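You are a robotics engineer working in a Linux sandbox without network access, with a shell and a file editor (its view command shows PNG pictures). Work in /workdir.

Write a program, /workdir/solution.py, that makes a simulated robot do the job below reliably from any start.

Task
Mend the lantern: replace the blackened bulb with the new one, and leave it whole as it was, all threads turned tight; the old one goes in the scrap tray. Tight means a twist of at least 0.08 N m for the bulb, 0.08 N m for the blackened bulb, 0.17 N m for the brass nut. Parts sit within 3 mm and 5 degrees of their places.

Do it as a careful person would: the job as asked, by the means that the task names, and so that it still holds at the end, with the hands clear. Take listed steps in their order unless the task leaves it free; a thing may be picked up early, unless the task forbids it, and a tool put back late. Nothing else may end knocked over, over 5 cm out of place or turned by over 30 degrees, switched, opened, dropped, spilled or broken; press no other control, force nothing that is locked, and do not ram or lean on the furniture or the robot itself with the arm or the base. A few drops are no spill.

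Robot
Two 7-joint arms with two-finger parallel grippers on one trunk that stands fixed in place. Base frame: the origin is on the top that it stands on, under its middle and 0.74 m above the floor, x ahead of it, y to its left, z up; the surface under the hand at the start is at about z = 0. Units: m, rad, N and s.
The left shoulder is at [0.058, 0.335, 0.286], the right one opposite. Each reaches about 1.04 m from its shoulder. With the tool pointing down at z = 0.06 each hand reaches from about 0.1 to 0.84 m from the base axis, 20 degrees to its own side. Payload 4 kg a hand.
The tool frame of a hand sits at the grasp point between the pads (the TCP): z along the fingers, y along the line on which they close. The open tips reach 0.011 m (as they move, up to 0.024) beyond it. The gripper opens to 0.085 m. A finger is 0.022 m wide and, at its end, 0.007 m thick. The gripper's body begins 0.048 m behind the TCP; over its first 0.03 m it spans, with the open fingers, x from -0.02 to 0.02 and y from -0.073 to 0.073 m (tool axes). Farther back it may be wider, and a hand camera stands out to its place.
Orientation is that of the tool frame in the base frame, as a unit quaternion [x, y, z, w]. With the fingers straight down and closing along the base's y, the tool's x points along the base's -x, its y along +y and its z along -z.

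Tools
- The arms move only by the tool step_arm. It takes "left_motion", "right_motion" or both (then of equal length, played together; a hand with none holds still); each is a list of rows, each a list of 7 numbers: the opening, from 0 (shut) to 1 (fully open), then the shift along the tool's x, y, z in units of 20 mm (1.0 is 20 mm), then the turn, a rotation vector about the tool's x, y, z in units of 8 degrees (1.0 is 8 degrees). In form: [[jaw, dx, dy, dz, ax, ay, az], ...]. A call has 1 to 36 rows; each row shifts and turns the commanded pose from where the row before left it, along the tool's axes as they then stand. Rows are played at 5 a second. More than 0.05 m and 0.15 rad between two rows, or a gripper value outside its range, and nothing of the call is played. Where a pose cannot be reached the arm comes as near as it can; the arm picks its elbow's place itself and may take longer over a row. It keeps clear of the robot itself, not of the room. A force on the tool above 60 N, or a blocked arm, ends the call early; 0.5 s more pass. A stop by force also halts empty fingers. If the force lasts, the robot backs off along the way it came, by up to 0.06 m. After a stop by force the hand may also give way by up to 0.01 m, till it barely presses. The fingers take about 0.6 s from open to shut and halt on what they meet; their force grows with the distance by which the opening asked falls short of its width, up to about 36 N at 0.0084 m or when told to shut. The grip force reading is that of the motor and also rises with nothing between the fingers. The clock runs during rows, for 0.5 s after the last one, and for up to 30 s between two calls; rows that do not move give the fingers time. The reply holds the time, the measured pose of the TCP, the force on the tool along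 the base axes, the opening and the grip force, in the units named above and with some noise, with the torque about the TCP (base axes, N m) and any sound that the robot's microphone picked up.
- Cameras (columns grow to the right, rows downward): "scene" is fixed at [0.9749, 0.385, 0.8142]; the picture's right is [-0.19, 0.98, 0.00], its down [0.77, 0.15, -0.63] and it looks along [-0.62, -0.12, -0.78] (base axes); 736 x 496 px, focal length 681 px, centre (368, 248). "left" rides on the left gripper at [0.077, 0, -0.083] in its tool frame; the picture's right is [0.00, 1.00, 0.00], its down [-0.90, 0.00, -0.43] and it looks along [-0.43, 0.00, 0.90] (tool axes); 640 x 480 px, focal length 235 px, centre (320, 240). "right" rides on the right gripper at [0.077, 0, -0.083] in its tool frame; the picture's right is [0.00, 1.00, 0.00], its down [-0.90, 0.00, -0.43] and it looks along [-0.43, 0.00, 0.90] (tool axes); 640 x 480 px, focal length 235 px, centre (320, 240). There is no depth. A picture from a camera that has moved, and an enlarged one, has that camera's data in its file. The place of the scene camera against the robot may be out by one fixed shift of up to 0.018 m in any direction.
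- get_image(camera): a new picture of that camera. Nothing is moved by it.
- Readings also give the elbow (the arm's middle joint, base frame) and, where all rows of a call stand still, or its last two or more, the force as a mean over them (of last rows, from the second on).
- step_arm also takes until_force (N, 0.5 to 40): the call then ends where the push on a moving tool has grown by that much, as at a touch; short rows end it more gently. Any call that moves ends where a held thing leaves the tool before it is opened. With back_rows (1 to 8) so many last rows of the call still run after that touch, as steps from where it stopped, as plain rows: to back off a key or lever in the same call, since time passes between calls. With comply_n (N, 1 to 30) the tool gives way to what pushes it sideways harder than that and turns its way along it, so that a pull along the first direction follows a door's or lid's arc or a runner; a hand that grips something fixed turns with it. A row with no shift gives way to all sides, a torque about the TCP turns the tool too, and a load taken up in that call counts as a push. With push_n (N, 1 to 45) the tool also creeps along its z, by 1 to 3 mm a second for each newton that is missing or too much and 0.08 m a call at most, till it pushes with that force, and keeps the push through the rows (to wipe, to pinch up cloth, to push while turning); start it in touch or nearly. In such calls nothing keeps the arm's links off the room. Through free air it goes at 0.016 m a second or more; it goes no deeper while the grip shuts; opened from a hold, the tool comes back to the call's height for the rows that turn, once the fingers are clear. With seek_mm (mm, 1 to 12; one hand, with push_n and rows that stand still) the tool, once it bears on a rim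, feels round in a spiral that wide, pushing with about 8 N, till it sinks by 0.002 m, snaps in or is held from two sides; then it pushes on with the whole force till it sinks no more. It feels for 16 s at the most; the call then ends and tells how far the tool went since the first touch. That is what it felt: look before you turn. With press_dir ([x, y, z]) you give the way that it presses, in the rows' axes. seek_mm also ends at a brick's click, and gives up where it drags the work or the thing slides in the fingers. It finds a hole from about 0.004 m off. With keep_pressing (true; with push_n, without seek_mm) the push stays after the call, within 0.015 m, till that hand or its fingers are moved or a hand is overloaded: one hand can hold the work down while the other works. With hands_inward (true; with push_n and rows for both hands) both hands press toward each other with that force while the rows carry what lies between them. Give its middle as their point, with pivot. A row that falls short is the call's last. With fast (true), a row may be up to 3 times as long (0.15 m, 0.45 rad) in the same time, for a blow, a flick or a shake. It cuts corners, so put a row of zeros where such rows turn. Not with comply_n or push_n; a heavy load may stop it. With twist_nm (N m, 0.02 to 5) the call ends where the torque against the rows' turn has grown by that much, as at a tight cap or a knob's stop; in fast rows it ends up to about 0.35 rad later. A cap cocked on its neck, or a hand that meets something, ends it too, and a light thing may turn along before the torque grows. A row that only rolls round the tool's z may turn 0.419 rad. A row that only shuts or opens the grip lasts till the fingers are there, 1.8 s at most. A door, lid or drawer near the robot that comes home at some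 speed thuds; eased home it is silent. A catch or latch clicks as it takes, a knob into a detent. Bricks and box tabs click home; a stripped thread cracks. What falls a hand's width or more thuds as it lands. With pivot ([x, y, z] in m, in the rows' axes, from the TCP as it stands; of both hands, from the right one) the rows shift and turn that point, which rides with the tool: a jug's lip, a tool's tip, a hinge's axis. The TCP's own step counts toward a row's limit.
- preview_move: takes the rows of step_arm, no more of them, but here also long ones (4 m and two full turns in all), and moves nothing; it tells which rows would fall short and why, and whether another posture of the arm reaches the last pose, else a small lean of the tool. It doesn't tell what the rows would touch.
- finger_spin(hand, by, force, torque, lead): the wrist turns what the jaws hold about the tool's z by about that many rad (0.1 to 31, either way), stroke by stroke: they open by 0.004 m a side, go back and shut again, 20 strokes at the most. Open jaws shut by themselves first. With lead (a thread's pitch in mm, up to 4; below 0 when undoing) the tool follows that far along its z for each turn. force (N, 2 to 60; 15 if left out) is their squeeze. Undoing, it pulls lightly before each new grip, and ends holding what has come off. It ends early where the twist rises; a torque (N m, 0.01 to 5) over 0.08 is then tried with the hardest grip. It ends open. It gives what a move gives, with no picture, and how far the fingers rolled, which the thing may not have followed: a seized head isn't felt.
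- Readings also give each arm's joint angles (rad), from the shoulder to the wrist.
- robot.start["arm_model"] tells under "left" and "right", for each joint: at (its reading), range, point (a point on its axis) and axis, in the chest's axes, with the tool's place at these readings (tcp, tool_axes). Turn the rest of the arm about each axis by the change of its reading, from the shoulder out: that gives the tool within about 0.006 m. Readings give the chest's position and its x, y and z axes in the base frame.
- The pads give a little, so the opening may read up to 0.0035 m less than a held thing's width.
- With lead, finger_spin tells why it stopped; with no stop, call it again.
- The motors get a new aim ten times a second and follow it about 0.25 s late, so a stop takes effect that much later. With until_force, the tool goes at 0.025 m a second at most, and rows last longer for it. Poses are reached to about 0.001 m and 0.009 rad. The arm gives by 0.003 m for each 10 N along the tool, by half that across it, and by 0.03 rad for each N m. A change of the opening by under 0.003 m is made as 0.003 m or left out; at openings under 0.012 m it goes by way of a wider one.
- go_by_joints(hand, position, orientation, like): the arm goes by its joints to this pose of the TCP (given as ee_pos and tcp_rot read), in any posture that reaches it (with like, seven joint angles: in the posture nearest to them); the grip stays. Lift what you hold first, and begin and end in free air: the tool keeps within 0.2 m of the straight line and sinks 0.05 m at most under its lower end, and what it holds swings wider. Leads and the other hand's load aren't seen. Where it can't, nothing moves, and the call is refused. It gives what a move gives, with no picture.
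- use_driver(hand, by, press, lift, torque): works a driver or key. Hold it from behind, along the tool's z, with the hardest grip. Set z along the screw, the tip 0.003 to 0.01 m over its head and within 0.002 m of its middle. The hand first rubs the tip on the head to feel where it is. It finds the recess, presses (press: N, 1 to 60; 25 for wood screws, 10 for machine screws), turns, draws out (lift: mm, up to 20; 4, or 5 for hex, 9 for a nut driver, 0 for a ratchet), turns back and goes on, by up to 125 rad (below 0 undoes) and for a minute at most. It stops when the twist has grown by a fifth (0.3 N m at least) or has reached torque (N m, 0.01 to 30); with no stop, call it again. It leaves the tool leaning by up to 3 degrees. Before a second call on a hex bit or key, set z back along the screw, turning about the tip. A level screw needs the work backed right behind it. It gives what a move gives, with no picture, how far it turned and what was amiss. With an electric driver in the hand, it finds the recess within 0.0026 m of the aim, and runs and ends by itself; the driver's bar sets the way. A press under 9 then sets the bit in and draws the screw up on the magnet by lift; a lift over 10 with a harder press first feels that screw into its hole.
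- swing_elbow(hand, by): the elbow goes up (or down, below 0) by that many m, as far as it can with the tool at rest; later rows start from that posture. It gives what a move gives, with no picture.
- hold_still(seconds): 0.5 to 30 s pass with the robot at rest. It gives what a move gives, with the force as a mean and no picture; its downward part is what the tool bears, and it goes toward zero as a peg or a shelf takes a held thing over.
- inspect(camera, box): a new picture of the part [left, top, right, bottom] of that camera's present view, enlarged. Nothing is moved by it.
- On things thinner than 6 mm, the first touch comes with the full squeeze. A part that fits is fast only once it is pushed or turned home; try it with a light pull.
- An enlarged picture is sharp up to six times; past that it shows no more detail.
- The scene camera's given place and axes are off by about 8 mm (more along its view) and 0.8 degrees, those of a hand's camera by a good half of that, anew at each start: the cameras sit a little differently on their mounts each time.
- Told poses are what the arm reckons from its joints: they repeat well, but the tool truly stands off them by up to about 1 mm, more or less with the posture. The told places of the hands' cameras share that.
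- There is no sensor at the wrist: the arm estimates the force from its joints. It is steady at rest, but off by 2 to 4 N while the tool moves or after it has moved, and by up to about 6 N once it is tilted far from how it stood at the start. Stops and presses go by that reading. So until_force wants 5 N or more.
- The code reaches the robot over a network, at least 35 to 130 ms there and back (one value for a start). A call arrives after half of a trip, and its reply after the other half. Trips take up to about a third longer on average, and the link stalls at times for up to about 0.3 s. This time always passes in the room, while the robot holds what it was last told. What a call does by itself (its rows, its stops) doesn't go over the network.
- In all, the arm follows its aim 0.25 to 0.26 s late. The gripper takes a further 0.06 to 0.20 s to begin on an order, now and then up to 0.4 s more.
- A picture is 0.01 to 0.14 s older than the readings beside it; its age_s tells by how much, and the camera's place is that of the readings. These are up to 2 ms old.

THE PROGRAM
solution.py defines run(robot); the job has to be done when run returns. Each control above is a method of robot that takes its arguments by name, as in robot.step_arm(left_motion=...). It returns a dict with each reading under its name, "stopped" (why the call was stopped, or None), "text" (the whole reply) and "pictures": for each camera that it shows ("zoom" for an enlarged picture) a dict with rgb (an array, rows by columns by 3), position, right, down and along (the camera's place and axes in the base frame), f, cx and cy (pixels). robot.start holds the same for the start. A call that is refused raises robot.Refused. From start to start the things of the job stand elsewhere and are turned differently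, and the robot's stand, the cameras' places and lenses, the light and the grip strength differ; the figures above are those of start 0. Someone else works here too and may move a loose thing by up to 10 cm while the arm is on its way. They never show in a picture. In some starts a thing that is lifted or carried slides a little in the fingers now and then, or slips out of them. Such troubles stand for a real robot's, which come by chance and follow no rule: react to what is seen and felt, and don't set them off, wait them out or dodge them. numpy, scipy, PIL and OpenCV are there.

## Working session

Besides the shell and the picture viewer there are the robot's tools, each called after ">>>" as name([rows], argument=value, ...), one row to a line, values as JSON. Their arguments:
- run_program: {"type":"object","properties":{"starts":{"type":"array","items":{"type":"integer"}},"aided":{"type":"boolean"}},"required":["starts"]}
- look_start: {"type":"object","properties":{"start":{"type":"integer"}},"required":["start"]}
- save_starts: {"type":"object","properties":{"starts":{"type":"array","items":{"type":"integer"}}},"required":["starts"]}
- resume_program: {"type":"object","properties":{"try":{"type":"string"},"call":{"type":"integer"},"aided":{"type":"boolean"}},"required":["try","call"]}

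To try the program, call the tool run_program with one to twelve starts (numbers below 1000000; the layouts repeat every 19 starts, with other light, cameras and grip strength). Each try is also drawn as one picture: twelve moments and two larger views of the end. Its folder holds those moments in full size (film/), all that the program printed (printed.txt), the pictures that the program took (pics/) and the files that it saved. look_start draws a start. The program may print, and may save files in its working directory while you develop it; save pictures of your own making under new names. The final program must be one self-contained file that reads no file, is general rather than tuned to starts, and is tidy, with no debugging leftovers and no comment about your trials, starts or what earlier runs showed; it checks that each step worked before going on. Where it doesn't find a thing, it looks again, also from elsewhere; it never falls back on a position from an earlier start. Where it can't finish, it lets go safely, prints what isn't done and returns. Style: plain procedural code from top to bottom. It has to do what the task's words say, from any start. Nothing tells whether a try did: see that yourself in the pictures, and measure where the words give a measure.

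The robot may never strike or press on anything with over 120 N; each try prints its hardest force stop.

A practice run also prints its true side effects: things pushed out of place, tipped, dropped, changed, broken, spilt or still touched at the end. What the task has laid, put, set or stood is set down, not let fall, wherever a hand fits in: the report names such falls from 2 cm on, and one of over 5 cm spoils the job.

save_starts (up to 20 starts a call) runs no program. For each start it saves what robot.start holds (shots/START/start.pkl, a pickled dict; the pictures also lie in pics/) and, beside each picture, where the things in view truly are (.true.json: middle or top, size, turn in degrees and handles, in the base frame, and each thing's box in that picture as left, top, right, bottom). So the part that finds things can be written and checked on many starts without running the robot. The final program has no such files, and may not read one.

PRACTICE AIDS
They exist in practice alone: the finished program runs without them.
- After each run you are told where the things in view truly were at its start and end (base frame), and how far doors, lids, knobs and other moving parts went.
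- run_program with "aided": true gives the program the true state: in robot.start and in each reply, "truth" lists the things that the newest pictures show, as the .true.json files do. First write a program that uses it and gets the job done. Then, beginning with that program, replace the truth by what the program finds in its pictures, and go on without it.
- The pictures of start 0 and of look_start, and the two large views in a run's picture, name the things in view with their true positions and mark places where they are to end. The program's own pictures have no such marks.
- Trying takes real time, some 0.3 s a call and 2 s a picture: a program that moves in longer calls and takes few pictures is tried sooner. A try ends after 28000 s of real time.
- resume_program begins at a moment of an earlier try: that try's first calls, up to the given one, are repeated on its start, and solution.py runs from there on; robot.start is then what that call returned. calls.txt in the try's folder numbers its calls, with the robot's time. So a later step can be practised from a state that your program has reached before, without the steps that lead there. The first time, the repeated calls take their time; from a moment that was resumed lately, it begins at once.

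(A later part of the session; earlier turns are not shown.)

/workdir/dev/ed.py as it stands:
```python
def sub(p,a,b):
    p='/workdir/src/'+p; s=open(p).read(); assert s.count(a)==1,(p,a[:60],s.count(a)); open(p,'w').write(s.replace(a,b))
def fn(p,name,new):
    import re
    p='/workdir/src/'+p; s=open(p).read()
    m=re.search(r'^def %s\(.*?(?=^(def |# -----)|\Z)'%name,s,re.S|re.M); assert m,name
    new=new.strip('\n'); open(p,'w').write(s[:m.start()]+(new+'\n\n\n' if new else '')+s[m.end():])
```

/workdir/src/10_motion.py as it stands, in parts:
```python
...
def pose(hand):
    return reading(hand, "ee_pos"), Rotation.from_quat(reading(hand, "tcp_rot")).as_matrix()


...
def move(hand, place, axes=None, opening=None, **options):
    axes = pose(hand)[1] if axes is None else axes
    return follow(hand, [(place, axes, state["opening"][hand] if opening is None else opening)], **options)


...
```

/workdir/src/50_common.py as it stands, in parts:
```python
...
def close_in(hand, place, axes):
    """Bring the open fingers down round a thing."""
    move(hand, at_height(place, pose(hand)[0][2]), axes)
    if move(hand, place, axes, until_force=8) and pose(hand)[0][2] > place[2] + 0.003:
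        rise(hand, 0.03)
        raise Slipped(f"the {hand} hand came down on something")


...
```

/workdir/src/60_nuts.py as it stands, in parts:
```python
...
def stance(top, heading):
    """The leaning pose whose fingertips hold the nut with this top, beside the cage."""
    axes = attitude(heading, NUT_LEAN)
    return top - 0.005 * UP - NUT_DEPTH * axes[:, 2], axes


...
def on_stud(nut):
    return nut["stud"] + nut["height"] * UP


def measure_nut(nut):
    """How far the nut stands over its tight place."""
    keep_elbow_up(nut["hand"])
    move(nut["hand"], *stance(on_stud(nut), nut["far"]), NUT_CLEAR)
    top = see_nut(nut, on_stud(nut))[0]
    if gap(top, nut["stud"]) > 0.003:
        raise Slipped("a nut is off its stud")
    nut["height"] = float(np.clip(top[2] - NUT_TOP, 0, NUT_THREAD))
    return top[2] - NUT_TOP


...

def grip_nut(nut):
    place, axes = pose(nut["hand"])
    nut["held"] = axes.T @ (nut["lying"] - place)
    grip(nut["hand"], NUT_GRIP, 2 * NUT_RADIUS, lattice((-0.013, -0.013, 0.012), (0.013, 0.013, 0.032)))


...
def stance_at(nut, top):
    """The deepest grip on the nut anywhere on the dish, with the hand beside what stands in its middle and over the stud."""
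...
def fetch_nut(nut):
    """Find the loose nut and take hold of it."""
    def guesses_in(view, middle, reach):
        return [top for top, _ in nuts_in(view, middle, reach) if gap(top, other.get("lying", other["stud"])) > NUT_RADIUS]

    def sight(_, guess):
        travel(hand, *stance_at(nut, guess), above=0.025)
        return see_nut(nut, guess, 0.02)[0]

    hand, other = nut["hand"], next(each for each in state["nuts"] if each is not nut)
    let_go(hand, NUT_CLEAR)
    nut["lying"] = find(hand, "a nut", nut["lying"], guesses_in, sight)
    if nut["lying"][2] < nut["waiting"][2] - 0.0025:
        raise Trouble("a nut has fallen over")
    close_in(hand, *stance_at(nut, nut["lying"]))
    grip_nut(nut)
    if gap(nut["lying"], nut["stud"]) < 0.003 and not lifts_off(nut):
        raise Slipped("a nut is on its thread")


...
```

```bash
cd /workdir && cat src/70_parts.py src/90_run.py; cat dev/build.sh
```

```text
# ---------------------------------------------------------------- the cage and the globe

def grips_on(name, foot, headings, leans=LEANS[:1]):
    """Poses that hold the upright cage or globe with its foot at this place."""
    attitudes = [attitude(heading, lean) for lean in leans for heading in headings]
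    return [(foot + COVERS[name]["height"] * UP - COVERS[name]["depth"] * axes[:, 2], axes) for axes in attitudes]


def foot_of(hand, name):
    """Where the foot of the held cage or globe is."""
    place, axes = pose(hand)
    return place + COVERS[name]["depth"] * axes[:, 2] - COVERS[name]["height"] * UP


def reach_over(hand, name, spot, headings, above):
    """Travel to a height over a grip on the cage or the globe on the table, and return that grip."""
    poses = grips_on(name, at_height(spot, 0.0), headings, LEANS)
    return travel_to_any(hand, roomy(hand, poses, COVERS[name]["clear"], [name], [0.01, 0.004, 0.0]), above)


def grip_cover(hand, name):
    cover = COVERS[name]
    room = lattice((*np.negative(cover["foot"]), 0.0), (*cover["foot"], cover["height"])) @ turned([0.0, lean_of(hand), 0.0])
    grip(hand, cover["shut"], cover["width"], room + cover["depth"] * UP)
    forget_spot(name)


def leave(hand, name):
    """Open the hand, and note that the cage or the globe now stands under it."""
    let_go(hand, COVERS[name]["clear"])
    if over_lantern(hand):
        lantern_stands(name)
    else:
        note_spot(name, foot_of(hand, name))
        state["headings"][name] = heading_and_swing(pose(hand)[1])[0]
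    rise(hand, 0.05)


def set_aside(hand, name):
    """Lift the held cage or globe off and stand it on the table; where it slips out over the table, it stays."""
    lean = lean_of(hand)
    try:
        if over_lantern(hand):
            if rise(hand, 0.018, longest=0.003, until_force=15):
                raise Trouble(f"the {name} sticks")
            rise(hand, 0.17 - foot_of(hand, name)[2], longest=0.015)
            lantern_stands(COVERS[name]["under"])
        spots = parking_spots(hand, ON_TABLE[name][0] + 0.008)
        poses = [each for spot in spots for each in grips_on(name, spot, easy_headings(hand, spot, 4), [lean])]
        travel_to_any(hand, roomy(hand, poses, COVERS[name]["clear"], margins=[0.012]), above=CLEARANCE)
        feel_down(hand, CLEARANCE + 0.015)
    except Slipped:
        if over_lantern(hand):
            leave(hand, name)
            raise
    leave(hand, name)


def take_off_cage():
    hand, seat = state["main"], at_height(state["lantern"], DISH_FLOOR)
    take_turn(hand)
    let_go(hand, COVERS["cage"]["clear"])
    along, across = (grips_on("cage", seat, state["outward"] + np.radians(turns)) for turns in ((90, 270), (180, 0)))
    close_in(hand, *travel_to_any(hand, along, above=0.03))
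    try:
        grip_cover(hand, "cage")
        set_aside(hand, "cage")
    except Slipped:
        # A cage that has fallen back may stand askew: nudge its knob to the middle from the other two sides.
        let_go(hand, COVERS["cage"]["clear"])
        place, axes = travel_to_any(hand, across, above=0.03)
        close_in(hand, place + 0.008 * UP, axes)
        set_opening(hand, COVERS["cage"]["width"] + 0.003)
        raise


def take_off_globe():
    hand, seat = state["main"], at_height(state["lantern"], DISH_FLOOR)
    let_go(hand, COVERS["globe"]["clear"])
    close_in(hand, *travel_to_any(hand, grips_on("globe", seat, easy_headings(hand, seat, 4)), above=0.05))
    grip_cover(hand, "globe")
    set_aside(hand, "globe")


def sight_globe(hand, guess):
    """The middle of the standing globe's shoulder; only from straight above is its outline a full circle."""
    view = look_from_above(hand, guess, 0.16, 0.08)
    fits = [fit_circle(view, each, GLOBE_RADIUS, lambda colours: -brightness(colours), 0.003) for each in globes_in(view, guess, 0.04)]
    for middle, radius, seen in sorted(fits, key=lambda fit: -fit[2])[:1]:
        if gap(middle, guess) > 0.008 or (seen > 0.5 and abs(radius - GLOBE_RADIUS) < 0.0015):
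            note_spot("globe", middle)
            return middle
    raise Slipped("the globe is not where it should be")


def put_back_globe():
    hand, seat = state["main"], at_height(state["lantern"], DISH_FLOOR)
    if state["stage"] == "globe":
        take_off_globe()
    clear_dish()
    let_go(hand, COVERS["globe"]["clear"])
    top = find(hand, "the globe", at_height(state["spots"]["globe"], GLOBE_SHOULDER), globes_in, sight_globe)
    place, axes = reach_over(hand, "globe", top, easy_headings(hand, top, 12), 0.05)
    view = look(hand, top, 0.06)
    if not any(gap(seen, top) < 0.007 for level in (top, at_height(top, 0.002)) for seen in globes_in(view, level, 0.04)):
        raise Slipped("the globe has been moved")
    close_in(hand, place, axes)
    grip_cover(hand, "globe")
    poses = grips_on("globe", seat, easy_headings(hand, seat, 4), [lean_of(hand)])
    try:
        rise(hand, 0.02, longest=0.004)
        lower_into(hand, *travel_to_any(hand, poses, above=0.115), 0.006, 0.002)
    except Slipped as slip:
        (set_aside if isinstance(slip, Misfit) else leave)(hand, "globe")
        raise
    leave(hand, "globe")


def note_tabs(tabs):
    """Note the heading, next to the last one, from which the fingers close along the cage's tabs."""
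    state["headings"]["cage"] += wrap(2 * (tabs + np.pi / 2 - state["headings"]["cage"])) / 2


def cages_in(view, middle, reach):
    for place, tabs in filter(None, [cage_in(view, middle, reach)]):
        note_tabs(tabs)
        yield place


def sight_cage(hand, guess):
    """The middle of the standing cage's foot, from the holes that show on both sides of the hand."""
    for _ in range(2):
        reach_over(hand, "cage", guess, state["headings"]["cage"] + np.array([0.0, np.pi]), 0.038)
        view = look(hand, guess, 0.105)
        found = cage_in(view, guess, 0.02)
        if not found:
            break
        holes = tab_holes_in(view, *found)
        guess, tabs = (at_height(np.mean(holes, axis=0), guess[2]), heading_of(holes[1] - holes[0])) if holes else found
        note_tabs(tabs)
        note_spot("cage", guess)
        if holes:
            return guess
    raise Slipped("the cage is not where it should be")


def cage_in_hand(hand):
    """Where the middle of the held cage's foot is in the tool's frame, and how its tabs are turned there."""
    place, axes = pose(hand)
    guess = foot_of(hand, "cage") + TAB_THICKNESS / 2 * UP
    view = look(hand, guess, 0.095)
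    found = cage_in(view, guess, 0.015)
    holes = found and tab_holes_in(view, *found)
    if not holes:
        raise Misfit("the cage does not hang as it should")
    twist = wrap(2 * (heading_of(holes[1] - holes[0]) - heading_of(axes[:, 1]))) / 2
    return axes.T @ (np.mean(holes, axis=0) - place), twist


def put_back_cage():
    hand, seat = state["main"], at_height(state["lantern"], DISH_FLOOR + TAB_THICKNESS / 2)
    if state["stage"] == "cage":
        take_off_cage()
    clear_dish()
    let_go(hand, COVERS["cage"]["clear"])
    spot = find(hand, "the cage", at_height(state["spots"]["cage"], TAB_THICKNESS / 2), cages_in, sight_cage)
    close_in(hand, *reach_over(hand, "cage", spot, state["headings"]["cage"] + np.array([0.0, np.pi]), 0.03))
    grip_cover(hand, "cage")
    try:
        rise(hand, 0.02, longest=0.004)
        foot, twist = cage_in_hand(hand)
        attitudes = [attitude(state["outward"] + turn - twist, lean_of(hand)) for turn in (np.pi / 2, -np.pi / 2)]
        lower_into(hand, *travel_to_any(hand, [(seat - axes @ foot, axes) for axes in attitudes], above=0.125), 0.012, 0.0014)
    except Slipped as slip:
        (set_aside if isinstance(slip, Misfit) else leave)(hand, "cage")
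        raise
    leave(hand, "cage")


# ---------------------------------------------------------------- the bulbs

def grip_bulb_in_socket(hand, foot):
    """Take the bulb that stands in the socket by its glass."""
    let_go(hand, BULB_CLEAR + 0.004)
    close_in(hand, *travel_to_any(hand, upright_poses(hand, at_height(state["lantern"], foot + BULB_HOLD)), above=0.04))
    grip_upright_bulb(hand)


def grip_upright_bulb(hand):
    grip(hand, BULB_GRIP, 2 * BULB_RADIUS, lattice((-0.015, -0.015, 0.0), (0.015, 0.015, BULB_HOLD)))


def spin_bulb(hand, foot, way, outcome, **options):
    """Turn the bulb in the socket, in (way 1) or out (way -1), till the wrist tells of this outcome."""
    grip_bulb_in_socket(hand, foot)
    for _ in range(7):
        reply = command("finger_spin", hand=hand, by=way * 3.4 * np.pi, lead=way * 1000 * BULB_PITCH, **options)
        foot = pose(hand)[0][2] - BULB_HOLD
        if outcome in reply["text"]:
            return foot
        if reply["stopped"] or gap(pose(hand)[0], state["lantern"]) > 0.003 or not BULB_SEATED - 0.002 < foot < BULB_LOOSE + 0.002:
            let_go(hand, BULB_CLEAR + 0.004)
            straighten(hand)
            grip_bulb_in_socket(hand, np.clip(foot, BULB_SEATED, BULB_LOOSE))
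    raise Trouble("a bulb turns without end in the socket")


def unscrew_old_bulb(hand):
    spin_bulb(hand, BULB_SEATED, -1, "still held")
    grip_upright_bulb(hand)
    if rise(hand, 0.025, longest=0.004, until_force=12):
        raise Trouble("the blackened bulb sticks in the socket")
    lantern_stands("socket")


def find_tray(hand):
    for z in (0.2, 0.3, 0.3):
        view = look_from_above(hand, state["tray"].mean(0), z)
        tray = tray_in(view, state["tray"].mean(0), 0.3)
        if tray is not None:
            note_tray(tray)
            return view
    raise Trouble("the tray is not to be seen")


def tray_poses(hand):
    """Poses that hold the bulb aslant with its foot on the tray's floor, those with most room about the wrist first."""
    poses = []
    for heading in np.radians(np.arange(0, 360, 15)):
        foot = at_height(state["tray"].mean(0) - 0.04 * unit(heading), TRAY_FLOOR + 0.004)
        poses += [(foot - BULB_HOLD * axes[:, 2], axes) for axes in (attitude(heading, TRAY_LEAN), attitude(heading + np.pi, -TRAY_LEAN))]
    heights, points = height_map(0.06, ["tray"]), hand_points(BULB_CLEAR)
    return sorted(roomy(hand, poses, BULB_CLEAR), key=lambda each: -round(headroom(heights, hand, points[points[:, 2] < -0.08], *each), 2))


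def lay_in_tray(hand):
    find_tray(hand)
    place, _ = travel_to_any(hand, tray_poses(hand), above=0.03)
    move(hand, place, longest=0.003, until_force=6)
    let_go(hand, BULB_CLEAR)
    rise(hand, 0.06)


def scrap_old_bulb():
    hand = state["main"]
    unscrew_old_bulb(hand)
    try:
        lay_in_tray(hand)
    except Slipped:
        let_go(hand, BULB_CLEAR)
        if over_lantern(hand):
            lantern_stands("bulb")
            raise
    if not holds_bulb(find_tray(hand), state["tray"]):
        raise Trouble("the blackened bulb is not in the tray")


def sight_bulb(hand, guess):
    """The middle of the lying bulb's glass, measured from straight above; the heading of its tip is noted."""
    found = bulb_in(look_from_above(hand, guess, 0.13, 0.075), guess)
    if not found:
        raise Slipped("the new bulb is not where it should be")
    glass, state["headings"]["bulb"] = found
    note_spot("bulb", glass)
    return glass


def bulb_grips(hand, glass, heading, slants, rolls):
    """Free poses that take the lying bulb by its glass; a slant is a side for the camera and a lean toward the tip."""
    points, poses = np.vstack([hand_points(BULB_CLEAR), hand_points(2 * BULB_RADIUS)]), []
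    for roll in np.radians(rolls):
        for side, lean in slants:
            axes = turned(roll * unit(heading)) @ attitude(heading + np.pi * (side < 0), side * np.radians(lean))
            place = glass - 0.003 * unit(heading) - (tip_reach(2 * BULB_RADIUS) - 0.008) * axes[:, 2]
            lift = max(0.0, 0.003 - (place + points @ axes.T)[:, 2].min()) / -axes[2, 2]
            if lift < 0.005 and arm_spans(hand, place, axes):
                poses.append((place - lift * axes[:, 2], axes))
    return roomy(hand, poses, BULB_CLEAR, ["bulb"])


def handy_grips(hand, glass, heading):
    """Grips from which the bulb can be stood in the socket with the hand clear of the dish."""
    return bulb_grips(hand, glass, heading, [(-1, 30), (1, 45), (1, 35)], [0, 10, -10])


def pick_new_bulb(hand):
    """Take hold of the lying bulb; where its foot is in the tool's frame, and the way to its tip."""
    let_go(hand, BULB_CLEAR)
    glass = find(hand, "the new bulb", at_height(state["spots"].get("bulb", pose(hand)[0]), BULB_RADIUS), bulbs_in, sight_bulb)
    heading = state["headings"]["bulb"]
    try:
        place, axes = travel_to_any(hand, handy_grips(hand, glass, heading), above=0.04)
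    except NoWay:
        slants = [(side, lean) for lean in (0, 15, -15, 30, -30, 45, -45) for side in (1, -1)]
        place, axes = travel_to_any(hand, bulb_grips(hand, glass, heading, slants, [0, 12, -12, 24, -24]), above=0.04)
    if not white_things_in(look(hand, glass, 0.06), glass, 0.012):
        raise Slipped("the new bulb has been moved")
    close_in(hand, place, axes)
    place, axes = pose(hand)
    foot = axes.T @ (glass - (BULB_LENGTH - BULB_GLASS / 2) * unit(heading) - place) * [1, 0, 1]
    way = axes.T @ unit(heading) * [1, 0, 1]
    ball = lattice((-0.012,) * 3, (0.012,) * 3)
    grip(hand, BULB_GRIP, 2 * BULB_RADIUS, np.vstack([ball + foot + s * way for s in (0.012, 0.04, 0.067)]))
    forget_spot("bulb")
    return foot, way


def lay_new_bulb(hand, lying, way):
    """Lay the held bulb on the table as it lay in this pose, but where and how it is easy to take."""
    poses = []
    for spot in parking_spots(hand, 0.06)[:4]:
        for heading in heading_of(spot - shoulder(hand)) + np.radians([45, -45, 0, 90, -90]):
            if any(strain(hand, *each) < 1 for each in handy_grips(hand, at_height(spot, BULB_RADIUS), heading)):
                poses.append((at_height(spot, lying[0][2]), turned((heading - heading_of(lying[1] @ way)) * UP) @ lying[1]))
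    travel_to_any(hand, roomy(hand, poses, BULB_CLEAR), above=CLEARANCE)
    feel_down(hand, CLEARANCE + 0.005)
    let_go(hand, BULB_CLEAR)
    note_spot("bulb", pose(hand)[0])
    rise(hand, 0.05)


def stand_new_bulb(hand):
    """Take the new bulb up, turn it upright and stand it in the socket."""
    seat = at_height(state["lantern"], BULB_LOOSE)
    foot, way = pick_new_bulb(hand)
    lying, width, lean = pose(hand), reading(hand, "gripper_width"), np.arctan2(way[0], -way[2])
    poses = [(seat - axes @ foot, axes) for axes in (attitude(heading, lean) for heading in easy_headings(hand, seat, 18))]
    try:
        rise(hand, 0.02, longest=0.004)
        if abs(lean) > np.radians(65):
            raise Misfit("the new bulb has to be laid where it is easier to take")
        place, axes = travel_to_any(hand, roomy(hand, poses, BULB_CLEAR, ["lantern"]), above=0.045)
        if reading(hand, "gripper_width") < width - 0.001:
            raise Misfit("the new bulb has slid in the fingers")
        lower_into(hand, place, axes, SOCKET_TOP - BULB_LOOSE, 0.002)
    except Misfit:
        lay_new_bulb(hand, lying, way)
        raise
    except Slipped:
        if not over_lantern(hand):
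            raise
    let_go(hand, BULB_CLEAR)
    rise(hand, 0.07)
    lantern_stands("bulb")


def fit_new_bulb():
    hand = state["main"]
    stand_new_bulb(hand)
    try:
        foot = spin_bulb(hand, BULB_LOOSE, 1, "torque asked for", torque=0.25)
    except Slipped:
        lantern_stands("socket")
        raise
    let_go(hand, BULB_CLEAR + 0.004)
    rise(hand, 0.05)
    if foot > BULB_SEATED + 0.005:
        raise Trouble("the new bulb jams above its seat")


# ---------------------------------------------------------------- the job

def stand_clear():
    """Set down whatever is still held, and take the hand away."""
    hand = state["working"]
    try:
        if state["load"][hand]:
            rise(hand, -pose(hand)[0][2], until_force=6)
        let_go(hand, min(FULL_OPENING, float(reading(hand, "gripper_width")) + 0.012))
        withdraw(hand)
    except (Trouble, state["robot"].Refused) as trouble:
        print(f"The {hand} hand may not be clear: {trouble}.")


def run(robot):
    hands = ("left", "right")
    state.update(robot=robot, now=dict(robot.start), things={}, spots={}, headings={}, working="left",
                 load={hand: [] for hand in hands}, opening={hand: FULL_OPENING for hand in hands},
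                 mount={hand: np.zeros(6) for hand in hands})
    to_do = [("finding the parts", prepare),
             ("taking off the near nut", take_off_nut, 0),
             ("taking off the far nut", take_off_nut, 1),
             ("taking off the cage", take_off_cage),
             ("taking off the globe", take_off_globe),
             ("laying the blackened bulb in the tray", scrap_old_bulb),
             ("screwing the new bulb tight", fit_new_bulb),
             ("putting back the globe", put_back_globe),
             ("putting back the cage", put_back_cage),
             ("screwing the far nut tight", put_back_nut, 1),
             ("screwing the near nut tight", put_back_nut, 0)]
    try:
        while to_do:
            with_retries(*to_do[0][1:])
            del to_do[0]
        print("The lantern is mended.")
    except (Trouble, robot.Refused) as trouble:
        print(f"Stopped: {trouble}. Not done: {', '.join(step[0] for step in to_do)}.")
    stand_clear()
#!/bin/sh
cd /workdir; cat src/*.py > solution.py; [ "$1" = final ] || cat dev/devlog.py >> solution.py; python3 -m pyflakes solution.py 2>/dev/null; python3 -c "import solution"; wc -l solution.py
```

```bash
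cd /workdir && cat src/20_pictures.py src/30_finders.py; ls runs | tail -15
```

```text
# ---------------------------------------------------------------- pictures

def mounted(picture, mount):
    """A picture with its camera's place and axes, corrected by a shift and a turn of the mount."""
    axes = np.column_stack([picture["right"], picture["down"], picture["along"]])
    return dict(picture, place=picture["position"] + axes @ mount[:3], axes=axes @ turned(mount[3:]))


def project(view, points):
    local = (np.asarray(points) - view["place"]) @ view["axes"]
    return view["f"] * local[..., :2] / np.maximum(local[..., 2:], 1e-4) + [view["cx"], view["cy"]]


def onto_level(view, point, z):
    """Where the line of sight through a point meets the level z."""
    sight = point - view["place"]
    return view["place"] + sight * (z - view["place"][2]) / sight[2]


def hand_camera(hand):
    """The hand's camera as it stands now, without a new picture."""
    start = state["robot"].start
    first, (place, axes) = mounted(start["pictures"][hand], state["mount"][hand]), pose(hand)
    since = axes @ Rotation.from_quat(start[f"{hand}_tcp_rot"]).as_matrix().T
    return dict(first, place=place + since @ (first["place"] - start[f"{hand}_ee_pos"]), axes=since @ first["axes"])


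def look(hand, middle=None, reach=None):
    """A new picture from the hand, enlarged to what lies within reach of middle."""
    if middle is None:
        return mounted(command("get_image", camera=hand)["pictures"][hand], state["mount"][hand])
    camera = hand_camera(hand)
    size = np.array(camera["rgb"].shape[1::-1])
    pixels = project(camera, circle(middle, reach))
    half = size * np.clip((np.ptp(pixels, axis=0) / size).max(), 1 / 6, 1) / 2
    centre = np.clip((pixels.min(0) + pixels.max(0)) / 2, half, size - half)
    box = [int(round(x)) for x in (*(centre - half), *(centre + half))]
    return mounted(command("inspect", camera=hand, box=box)["pictures"]["zoom"], state["mount"][hand])


def colours_at(view, points, blur=0.0):
    """Colours at a two-dimensional array of points; NaN outside the picture."""
    image = view["rgb"].astype(np.float32)
    if blur:
        image = cv2.GaussianBlur(image, (0, 0), blur)
    pixels = np.clip(project(view, points) - 0.5, -9, 9999).astype(np.float32)
    return cv2.remap(image, pixels[..., 0], pixels[..., 1], cv2.INTER_LINEAR, borderValue=(np.nan,) * 3)


def level_grid(middle, reach, z, cell):
    steps = np.arange(-round(reach / cell), round(reach / cell) + 1) * cell
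    x, y = np.meshgrid(middle[0] + steps, middle[1] + steps)
    return np.stack([x, y, np.full_like(x, z)], -1)


def share(values, kernel):
    """For each cell, the mean of the values under the kernel."""
    return cv2.filter2D(values.astype(np.float32), -1, kernel / kernel.sum(), borderType=cv2.BORDER_CONSTANT)


def peaks(score, grid, least, apart, most):
    score, found = np.nan_to_num(score), []
    while len(found) < most and score.max() > least:
        found.append(grid.reshape(-1, 3)[score.argmax()])
        score[gap(grid, found[-1]) < apart] = -np.inf
    return found


def patches(mask, grid, least):
    """The points of each connected patch of at least this area, the largest first."""
    labels, count = ndimage.label(mask)
    areas = np.bincount(labels.ravel())[1:] * gap(grid[0, 0], grid[0, 1]) ** 2
    return [grid[labels == i + 1] for i in np.argsort(-areas) if areas[i] > least]


def brightness(colours):
    return colours.mean(-1)


def yellowness(colours):
    return colours[..., :2].mean(-1) - colours[..., 2]


def warmth(colours):
    return (colours[..., 0] - colours[..., 2]) / (brightness(colours) + 1e-3)


def is_brass(colours):
    red, green, blue = np.moveaxis(colours, -1, 0)
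    return (blue < 0.62 * green) & (green > 0.62 * red) & (yellowness(colours) > 35)


def is_red(colours):
    return (colours[..., 0] > 1.7 * colours[..., 1]) & (colours[..., 0] > 0.25)


def against_table(view, grid, blur=0.0):
    """Colours on a grid, as multiples of the colour of the table round its middle."""
    colours = colours_at(view, grid, blur)
    near = colours[(gap(grid, grid.mean((0, 1))) < 0.35) & (np.abs(warmth(colours)) < 0.25)]
    if len(near) == 0:
        return colours * np.nan
    return colours / np.median(near[brightness(near) > 0.6 * np.percentile(brightness(near), 85)], axis=0)


def fit_circle(view, middle, radius, feature, leeway, rays=72):
    """Fit a level circle at whose edge the feature falls: its middle, its radius and the share of the edge seen."""
    ways = circle(np.zeros(3), 1.0, rays)
    fit = np.array([middle[0], middle[1], radius])
    for span in (leeway, leeway / 2, leeway / 3):
        start = at_height(fit, middle[2])
        radii = fit[2] + np.linspace(-1.3, 1.3, 105) * span
        levels = feature(colours_at(view, start + radii[None, :, None] * ways[:, None], 1.0))
        fall = np.nan_to_num(-ndimage.gaussian_filter1d(levels, 0.00012 / (radii[1] - radii[0]), order=1))[:, 12:-12]
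        sharp = fall.max(1) > max(1e-6, 0.3 * np.percentile(fall.max(1), 70))
        if sharp.sum() < rays / 4:
            return middle, radius, 0.0
        edge = (start + radii[12:-12][fall.argmax(1), None] * ways)[sharp]

        def misses(x):
            return np.append(gap(edge, x) - x[2], 0.3 * (x[2] - radius))

        for scale in (span / 3, 0.0002):
            fit = least_squares(misses, fit, loss="cauchy", f_scale=scale, x_scale=0.001).x
    return at_height(fit, middle[2]), fit[2], np.sum(np.abs(misses(fit)[:-1]) < 0.0005) / rays


# ---------------------------------------------------------------- finding things in a picture

def dishes_in(view, middle, reach):
    """Places where a dark round dish with brass on it may stand, the likeliest first."""
    cell = 0.005
    grid = level_grid(middle, reach, DISH_TOP, cell)
    colours = colours_at(view, grid)
    dark = brightness(colours) < 0.62 * np.percentile(brightness(view["rgb"]), 70)
    rim = disc(0.112, cell) - disc(0.05, cell, 0.112)
    around = disc(0.17, cell) - disc(0.135, cell, 0.17)
    brass = share(is_brass(colours), disc(0.085, cell)) > 0.003
    return peaks(share(dark, rim) - share(dark, around) + 0.2 * brass, grid, 0.3, 0.1, 3)


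def nuts_in(view, middle, reach):
    """Middle and radius of each nut's top face as it shows at the level of middle, the nearest first."""
    cell = 0.001
    grid = level_grid(middle, reach + 0.02, middle[2], cell)
    colours = colours_at(view, grid, 0.7)
    brass = is_brass(colours)
    if not brass.any():
        return []
    face = np.where(brass, np.minimum(1, yellowness(colours) / np.percentile(yellowness(colours)[brass], 40)), 0)
    score = share(face, disc(0.012, cell) - disc(0.004, cell, 0.012)) - share(face, disc(0.02, cell) - disc(0.014, cell, 0.02))
    fits = [fit_circle(view, place, NUT_RADIUS, yellowness, 0.003) for place in peaks(score, grid, 0.4, 0.02, 4)]
    return sorted(((place, radius) for place, radius, seen in fits
                   if seen > 0.5 and abs(radius / NUT_RADIUS - 1) < 0.2 and gap(place, middle) < reach),
                  key=lambda fit: gap(fit[0], middle))


def solve_mount(sightings, nuts):
    """The camera's mount and the nuts' places that best explain where the nuts were sighted, and the misfit."""
    def misses(x):
        tops = [at_height(x[6 + 2 * i:], NUT_TOP) for i in (0, 1)]
        errors = [(project(mounted(picture, x[:6]), tops[i]) - pixel) / picture["f"]
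                  * np.linalg.norm(tops[i] - picture["position"]) / 0.0004 for picture, i, pixel in sightings]
        return np.concatenate(errors + [x[:3] / 0.004, x[3:6] / 0.006, [(gap(*tops) - 2 * STUD_RADIUS) / 0.0002]])

    x = least_squares(misses, np.r_[np.zeros(6), nuts[0][:2], nuts[1][:2]], loss="soft_l1", f_scale=2, x_scale=0.001).x
    return x[:6], [at_height(x[6:], NUT_TOP), at_height(x[8:], NUT_TOP)], np.median(np.abs(misses(x))) * 0.0004


def bare_table_in(view, grid):
    colours = against_table(view, grid, 1.0)
    level = brightness(colours)
    smooth = np.hypot(*np.gradient(level)) < 0.035
    return smooth & (level > 0.75) & (level < 1.4) & (np.abs(warmth(colours)) < 0.06) & (gap(grid, view["place"]) < 0.42)


def wooden_things_in(view, middle, reach):
    """Patches that show wood both at the table's level and at the height of the bulb's block."""
    grid = level_grid(middle, reach, 0.0, 0.002)
    wood = gap(grid, view["place"]) < 0.45
    for z in (0.002, BLOCK_TOP - 0.004):
        colours = against_table(view, grid + z * UP)
        wood &= (warmth(colours) > 0.3) & ~is_red(colours)
    return patches(cv2.morphologyEx(wood.astype(np.uint8), cv2.MORPH_OPEN, np.ones((5, 5))), grid, 0.001)


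def tray_in(view, middle, reach):
    """The corners of the red tray's rim, if all of it shows."""
    grid = level_grid(middle, reach, TRAY_TOP, 0.002)
    for patch in patches(is_red(against_table(view, grid)), grid, 0.012):
        frame = cv2.minAreaRect(patch[:, :2].astype(np.float32))
        if np.abs(np.sort(frame[1]) - [0.12, 0.16]).max() < 0.02:
            return np.array([at_height(corner, TRAY_TOP) for corner in cv2.boxPoints(frame)], float)
    return None


def holds_bulb(view, tray):
    """Whether something as large as a bulb hides the red floor of the tray with these corners."""
    steps = np.linspace(0.1, 0.9, 60)[:, None]
    colours = colours_at(view, tray[0] + steps[:, None] * (tray[1] - tray[0]) + steps * (tray[3] - tray[0]))
    return np.mean(colours[..., 0] < 1.4 * colours[..., 1]) > 0.05


def leaflet_in(views, lantern):
    """The leaning leaflet as a flight of slabs, from the edge that it stands on."""
    grid = level_grid(lantern, 0.45, 0.0, 0.003)
    paper = np.zeros(grid.shape[:2], np.uint8)
    for view in views:
        colours = against_table(view, grid, 0.7)
        tint = np.nan_to_num(warmth(colours))
        seen = (tint > 0.05) & (tint < 0.2) & (brightness(colours) > 0.7) & (gap(grid, lantern) < 0.45)
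        paper |= cv2.morphologyEx(seen.astype(np.uint8), cv2.MORPH_OPEN, np.ones((3, 3)))
    for patch in patches(cv2.morphologyEx(paper, cv2.MORPH_CLOSE, np.ones((7, 7))), grid, 0.01)[:1]:
        hull = cv2.approxPolyDP(cv2.convexHull(patch[:, :2].astype(np.float32)), 0.006, True)[:, 0]
        corners = [at_height(corner, 0.0) for corner in hull]
        edges = [(a, b) for a, b in zip(corners, corners[1:] + corners[:1]) if np.cross(b - a, lantern - a)[2] < 0]
        if edges:
            a, b = max(edges, key=lambda edge: gap(*edge))
            along = (b - a) / gap(a, b)
            spare, back = max(0.01, LEAFLET_LENGTH - gap(a, b)), np.cross(UP, along)
            return [([end + depth * back for end in (a - spare * along, b + spare * along)
                      for depth in (step * LEAFLET_DEPTH / 10, LEAFLET_DEPTH + 0.02)], (step + 1) * LEAFLET_TOP / 10)
                    for step in range(10)]
    return []


def white_things_in(view, middle, reach):
    """Places where something white and as small as the bulb's glass lies, the likeliest first."""
    cell = 0.002
    grid = level_grid(middle, reach + 0.05, BULB_RADIUS, cell)
    white = np.nan_to_num(against_table(view, grid).min(-1), nan=1.0)
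    score = share(white, disc(0.011, cell)) - np.maximum(1, share(np.maximum(white, 1), disc(0.046, cell) - disc(0.036, cell, 0.046)))
    return peaks(score * (gap(grid, middle) < reach), grid, 0.08, 0.05, 4)


def thread_in(view, glass, heading):
    """How strongly ribs of the bulb's pitch show beyond this end of its glass."""
    steps, sides = np.arange(0.031, 0.05, 0.0003), np.linspace(-0.008, 0.008, 9)[:, None, None] * unit(heading + np.pi / 2)
    slopes = np.gradient(brightness(colours_at(view, glass + steps[:, None] * unit(heading) + sides, 1.0)), axis=1)
    return np.abs(np.nan_to_num(slopes) @ (np.hanning(len(steps)) * np.exp(2j * np.pi * steps / BULB_PITCH))).mean()


def bulb_in(view, middle):
    """The middle of the lying bulb's glass, by the best fit of its outline, and the heading from its base to its tip."""
    cell = 0.0005
    grid, local = level_grid(middle, 0.055, middle[2], cell), level_grid(np.zeros(3), 0.032, 0.0, cell)
    slopes = np.gradient(np.nan_to_num(brightness(against_table(view, grid, 1.0)), nan=1.0))
    edges = slopes / np.maximum(np.hypot(*slopes), 0.05)
    fits = []
    for heading in np.radians(np.arange(0, 360, 2)):
        radii = np.interp(local @ unit(heading), GLASS_ALONG, GLASS_RADII, left=0, right=0)
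        outline = np.gradient(ndimage.gaussian_filter(1.0 * (np.abs(local @ unit(heading + np.pi / 2)) < radii), 0.8))
        score = sum(cv2.filter2D(edge, -1, part) for edge, part in zip(edges, outline)) / np.hypot(*outline).sum()
        score *= gap(grid, middle) < 0.022
        fits.append((score.max(), grid.reshape(-1, 3)[score.argmax()], heading))
    fits.sort(key=lambda fit: -fit[0])
    for score, glass, heading in fits[:30]:
        if score > 0.35 and thread_in(view, glass, heading + np.pi) > 3 * thread_in(view, glass, heading):
            return glass, heading
    return None


def cage_in(view, middle, reach):
    """The middle of the cage's foot, at the level of middle, and the heading of its tabs."""
    cell = 0.0015
    grid = level_grid(middle, reach + 0.095, middle[2], cell)
    dark = brightness(against_table(view, grid)) < 0.6
    local = level_grid(np.zeros(3), 0.095, 0.0, cell)
    ring = share(dark, disc(0.044, cell, 0.095) - disc(0.037, cell, 0.095))
    best, found = 0.95, None
    for heading in np.radians(np.arange(0, 180, 4)):
        along, across = np.abs(local @ unit(heading)), np.abs(local @ unit(heading + np.pi / 2))
        tabs = (along > 0.045) & (along < 0.077) & (across < 0.009)
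        beside = (along > 0.056) & (along < 0.09) & (across < 0.026) & ((across > 0.014) | (along > 0.082))
        score = (0.5 * ring + share(dark, 1.0 * tabs) - share(dark, 1.0 * beside)) * (gap(grid, middle) < reach)
        if score.max() > best:
            best, found = score.max(), (grid.reshape(-1, 3)[score.argmax()], heading)
    return found


def tab_holes_in(view, middle, heading):
    """The holes of both tabs, seen against the table; their known distance gives their height."""
    holes = []
    for guess in (middle + side * STUD_RADIUS * unit(heading) for side in (1, -1)):
        grid = level_grid(guess, 0.009, middle[2], 0.0002)
        level = np.nan_to_num(brightness(colours_at(view, grid, 1.0)))
        near = level[gap(grid, guess) < 0.006]
        light = level > (np.percentile(near, 25) + np.percentile(near, 93)) / 2
        spots = [patch.mean(0) for patch in patches(light, grid, 0.000012) if np.ptp(patch, axis=0).max() < 2.6 * TAB_HOLE]
        if not spots:
            return None
        holes.append(min(spots, key=lambda spot: gap(spot, guess)))
    return [view["place"] + (hole - view["place"]) * 2 * STUD_RADIUS / gap(*holes) for hole in holes]


def globes_in(view, middle, reach):
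    """Middles of faint round outlines as wide as the globe, at the level of middle, the likeliest first."""
    cell = 0.001
    grid = level_grid(middle, reach + 0.035, middle[2], cell)
    level = ndimage.gaussian_filter(np.nan_to_num(brightness(against_table(view, grid, 1.0)), nan=1.0), 0.8)
    slopes = np.gradient(level)
    rim = disc(GLOBE_RADIUS + 0.001, cell) - disc(GLOBE_RADIUS - 0.001, cell, GLOBE_RADIUS + 0.001)
    outward = (np.indices(rim.shape) - len(rim) // 2) * cell / GLOBE_RADIUS
    score = sum(cv2.filter2D(slope / np.maximum(np.hypot(*slopes), 0.008), -1, way * rim / rim.sum())
                for slope, way in zip(slopes, outward))
    return peaks(score * (gap(grid, middle) < reach), grid, 0.25, 0.03, 3)


030_start74
030_start75
030_start82
031_start77
031_start78
031_start79
031_start80
031_start81
031_start83
031_start84
031_start85
031_start86
031_start87
031_start88
031_start95
```

```bash
cd /workdir && python3 - <<'EOF'
import sys; sys.path.insert(0,'dev')
from ed import *
sub('60_nuts.py','''def grip_nut(nut):
    place, axes = pose(nut["hand"])
    nut["held"] = axes.T @ (nut["lying"] - place)''','''def grip_nut(nut, top):
    place, axes = pose(nut["hand"])
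    nut["held"] = axes.T @ (top - place)''')
sub('60_nuts.py','''        measure_nut(nut)
        nut["lying"] = on_stud(nut)
        move(hand, *stance(on_stud(nut), nut["far"]))
        grip_nut(nut)''','''        measure_nut(nut)
        move(hand, *stance(on_stud(nut), nut["far"]))
        grip_nut(nut, on_stud(nut))''')
sub('60_nuts.py','''    close_in(hand, *stance_at(nut, nut["lying"]))
    grip_nut(nut)''','''    close_in(hand, *stance_at(nut, nut["lying"]))
    grip_nut(nut, nut["lying"])''')
EOF
dev/build.sh; cat dev/devlog.py | head -90
```

```text
1680 solution.py


# ---- development log
import inspect as _inspect, pickle as _pickle, traceback as _tb
np.set_printoptions(precision=4, suppress=True, linewidth=220)
LOG = open("log.txt", "w")
def log(*a): print(*a, file=LOG, flush=True)
def truth(name): return [t for t in state["now"].get("truth", []) if t["name"] == name and "centre" in t]
_command = command
_seen = {}
def _who(): return "<".join([f.function for f in _inspect.stack()[2:8] if f.function not in ("follow", "move", "rise", "run", "job", "<module>", "wrapped", "with_retries")][:3])
def swivel(h):
    p, R = pose(h); w = p - 0.31 * R[:, 2] - shoulder(h); w /= np.linalg.norm(w)
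    side = np.cross(UP, w); side /= np.linalg.norm(side); e = reading(h, "elbow") - shoulder(h)
    return np.degrees(np.arctan2(e @ side, e @ np.cross(w, side)))
def command(control, **arguments):
    reply = _command(control, **arguments)
    state["calls"] = state.get("calls", 0) + 1
    if control in ("inspect", "get_image"):
        s = "%d pic" % state["calls"]; p, R = pose(state.get("last", "left"))
    else:
        hands = [h for h in ("left", "right") if h + "_motion" in arguments or arguments.get("hand") == h] or [state.get("last", "left")]
        h = state["last"] = hands[0]
        p, R = pose(h); y, sw = heading_and_swing(R)
        s = "%d %s %s t%.0f %s y%.0f l%.0f F%s M%.2f w%.1f/%.0f" % (state["calls"], _who()[:50], h[0], reply["clock"], " ".join("%.1f" % x for x in p * 1000), np.degrees(wrap(y)), np.degrees(np.linalg.norm(sw)), np.round(reply[h + "_force"]).astype(int), reply[h + "_moment"][2], reply[h + "_gripper_width"] * 1000, reply[h + "_finger_force"])
        s += " e%.0f" % swivel(h)
        if control != "step_arm" or _who().startswith("try_travel"): s += " q%s" % reading(h, "joint angles").round(1)
        ex = [l for l in reply["text"].split("\n") if not l.startswith(("left_", "right_", "chest", "clock", "left joints", "right joints"))]
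        if ex: s += " !" + "|".join(ex).replace("; the commanded pose now lies on the row's line, as far along as the tool got", "").replace("the force on the tool changed by as much as was asked", "force").replace("; the commanded pose is now the measured one", "").replace("stopped in ", "")
    count = {}
    for t in reply.get("truth", []):
        if "centre" not in t: continue
        k = t["name"].split()[-1] if t["name"] != "blackened bulb" else "old"
        if k == "nut": k += str(count.setdefault(k, 0)); count["nut"] += 1
        v = (t["centre"], t["yaw"], t["tilt"])
        if k in _seen and _seen[k] != v:
            c = np.array(t["centre"]); s += " {%s %s y%d t%d" % (k, (c * 1000).round().astype(int), t["yaw"], t["tilt"])
            if np.linalg.norm(c - p) < 0.1: s += " hand%s" % (R.T @ (c - p) * 1000).round(1)
            s += "}"
        _seen[k] = v
    log(s)
    return reply
def in_reach(hand, poses):
    rows = rows_along(pose(hand), [(*each, state["opening"][hand]) for each in poses], longest=9, widest=9)
    text = state["robot"].preview_move(**{f"{hand}_motion": rows})["text"]; r = "every row is in reach" in text
    state["calls"] = state.get("calls", 0) + 1
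    if not r: log("%d no reach" % state["calls"], _who(), poses[-1][0], "y%.0f" % np.degrees(heading_and_swing(poses[-1][1])[0]), "top %.3f" % max(p[0][2] for p in poses), "n%d" % len(rows), reading(hand, "joint angles").round(1), text.replace("\n", "|")[:300])
    return r
def _short(x):
    if isinstance(x, (list, tuple)): return "(" + ", ".join(_short(e) for e in x) + ")"
    if isinstance(x, (float, np.floating)): return "%.5f" % x
    return str(x).replace("\n", "")
def _wrap(name):
    f = globals()[name]
    def wrapped(*a, **k):
        try: r = f(*a, **k)
        except Trouble as e:
            log("  RAISE", name, repr(e)); raise
        log("  =", name, _short(r)[:200]); return r
    globals()[name] = wrapped
def _step(name):
    f = globals()[name]
    def wrapped(*a, **k):
        log("## %s at call %d t%.0f" % (name, state.get("calls", 0), state["now"]["clock"]))
        keep = {k: v for k, v in state.items() if k not in ("robot", "now")}
        keep["start"] = {k: v for k, v in state["robot"].start.items() if k != "truth"}
        _pickle.dump(keep, open("state_%03d_%s.pkl" % (state.get("calls", 0), name), "wb"))
        try: return f(*a, **k)
        except Trouble as e:
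            log("  RAISE", name, repr(e), [x.name for x in _tb.extract_tb(e.__traceback__)][-4:]); raise
    globals()[name] = wrapped
for _n in "solve_mount see_nut measure_nut lifts_off spin_bulb find sight_globe sight_cage sight_bulb cage_in_hand pick_new_bulb".split():
    if _n in globals(): _wrap(_n)
for _n in "prepare take_off_nut put_back_nut take_off_cage take_off_globe scrap_old_bulb fit_new_bulb put_back_globe put_back_cage".split():
    if _n in globals(): _step(_n)
```

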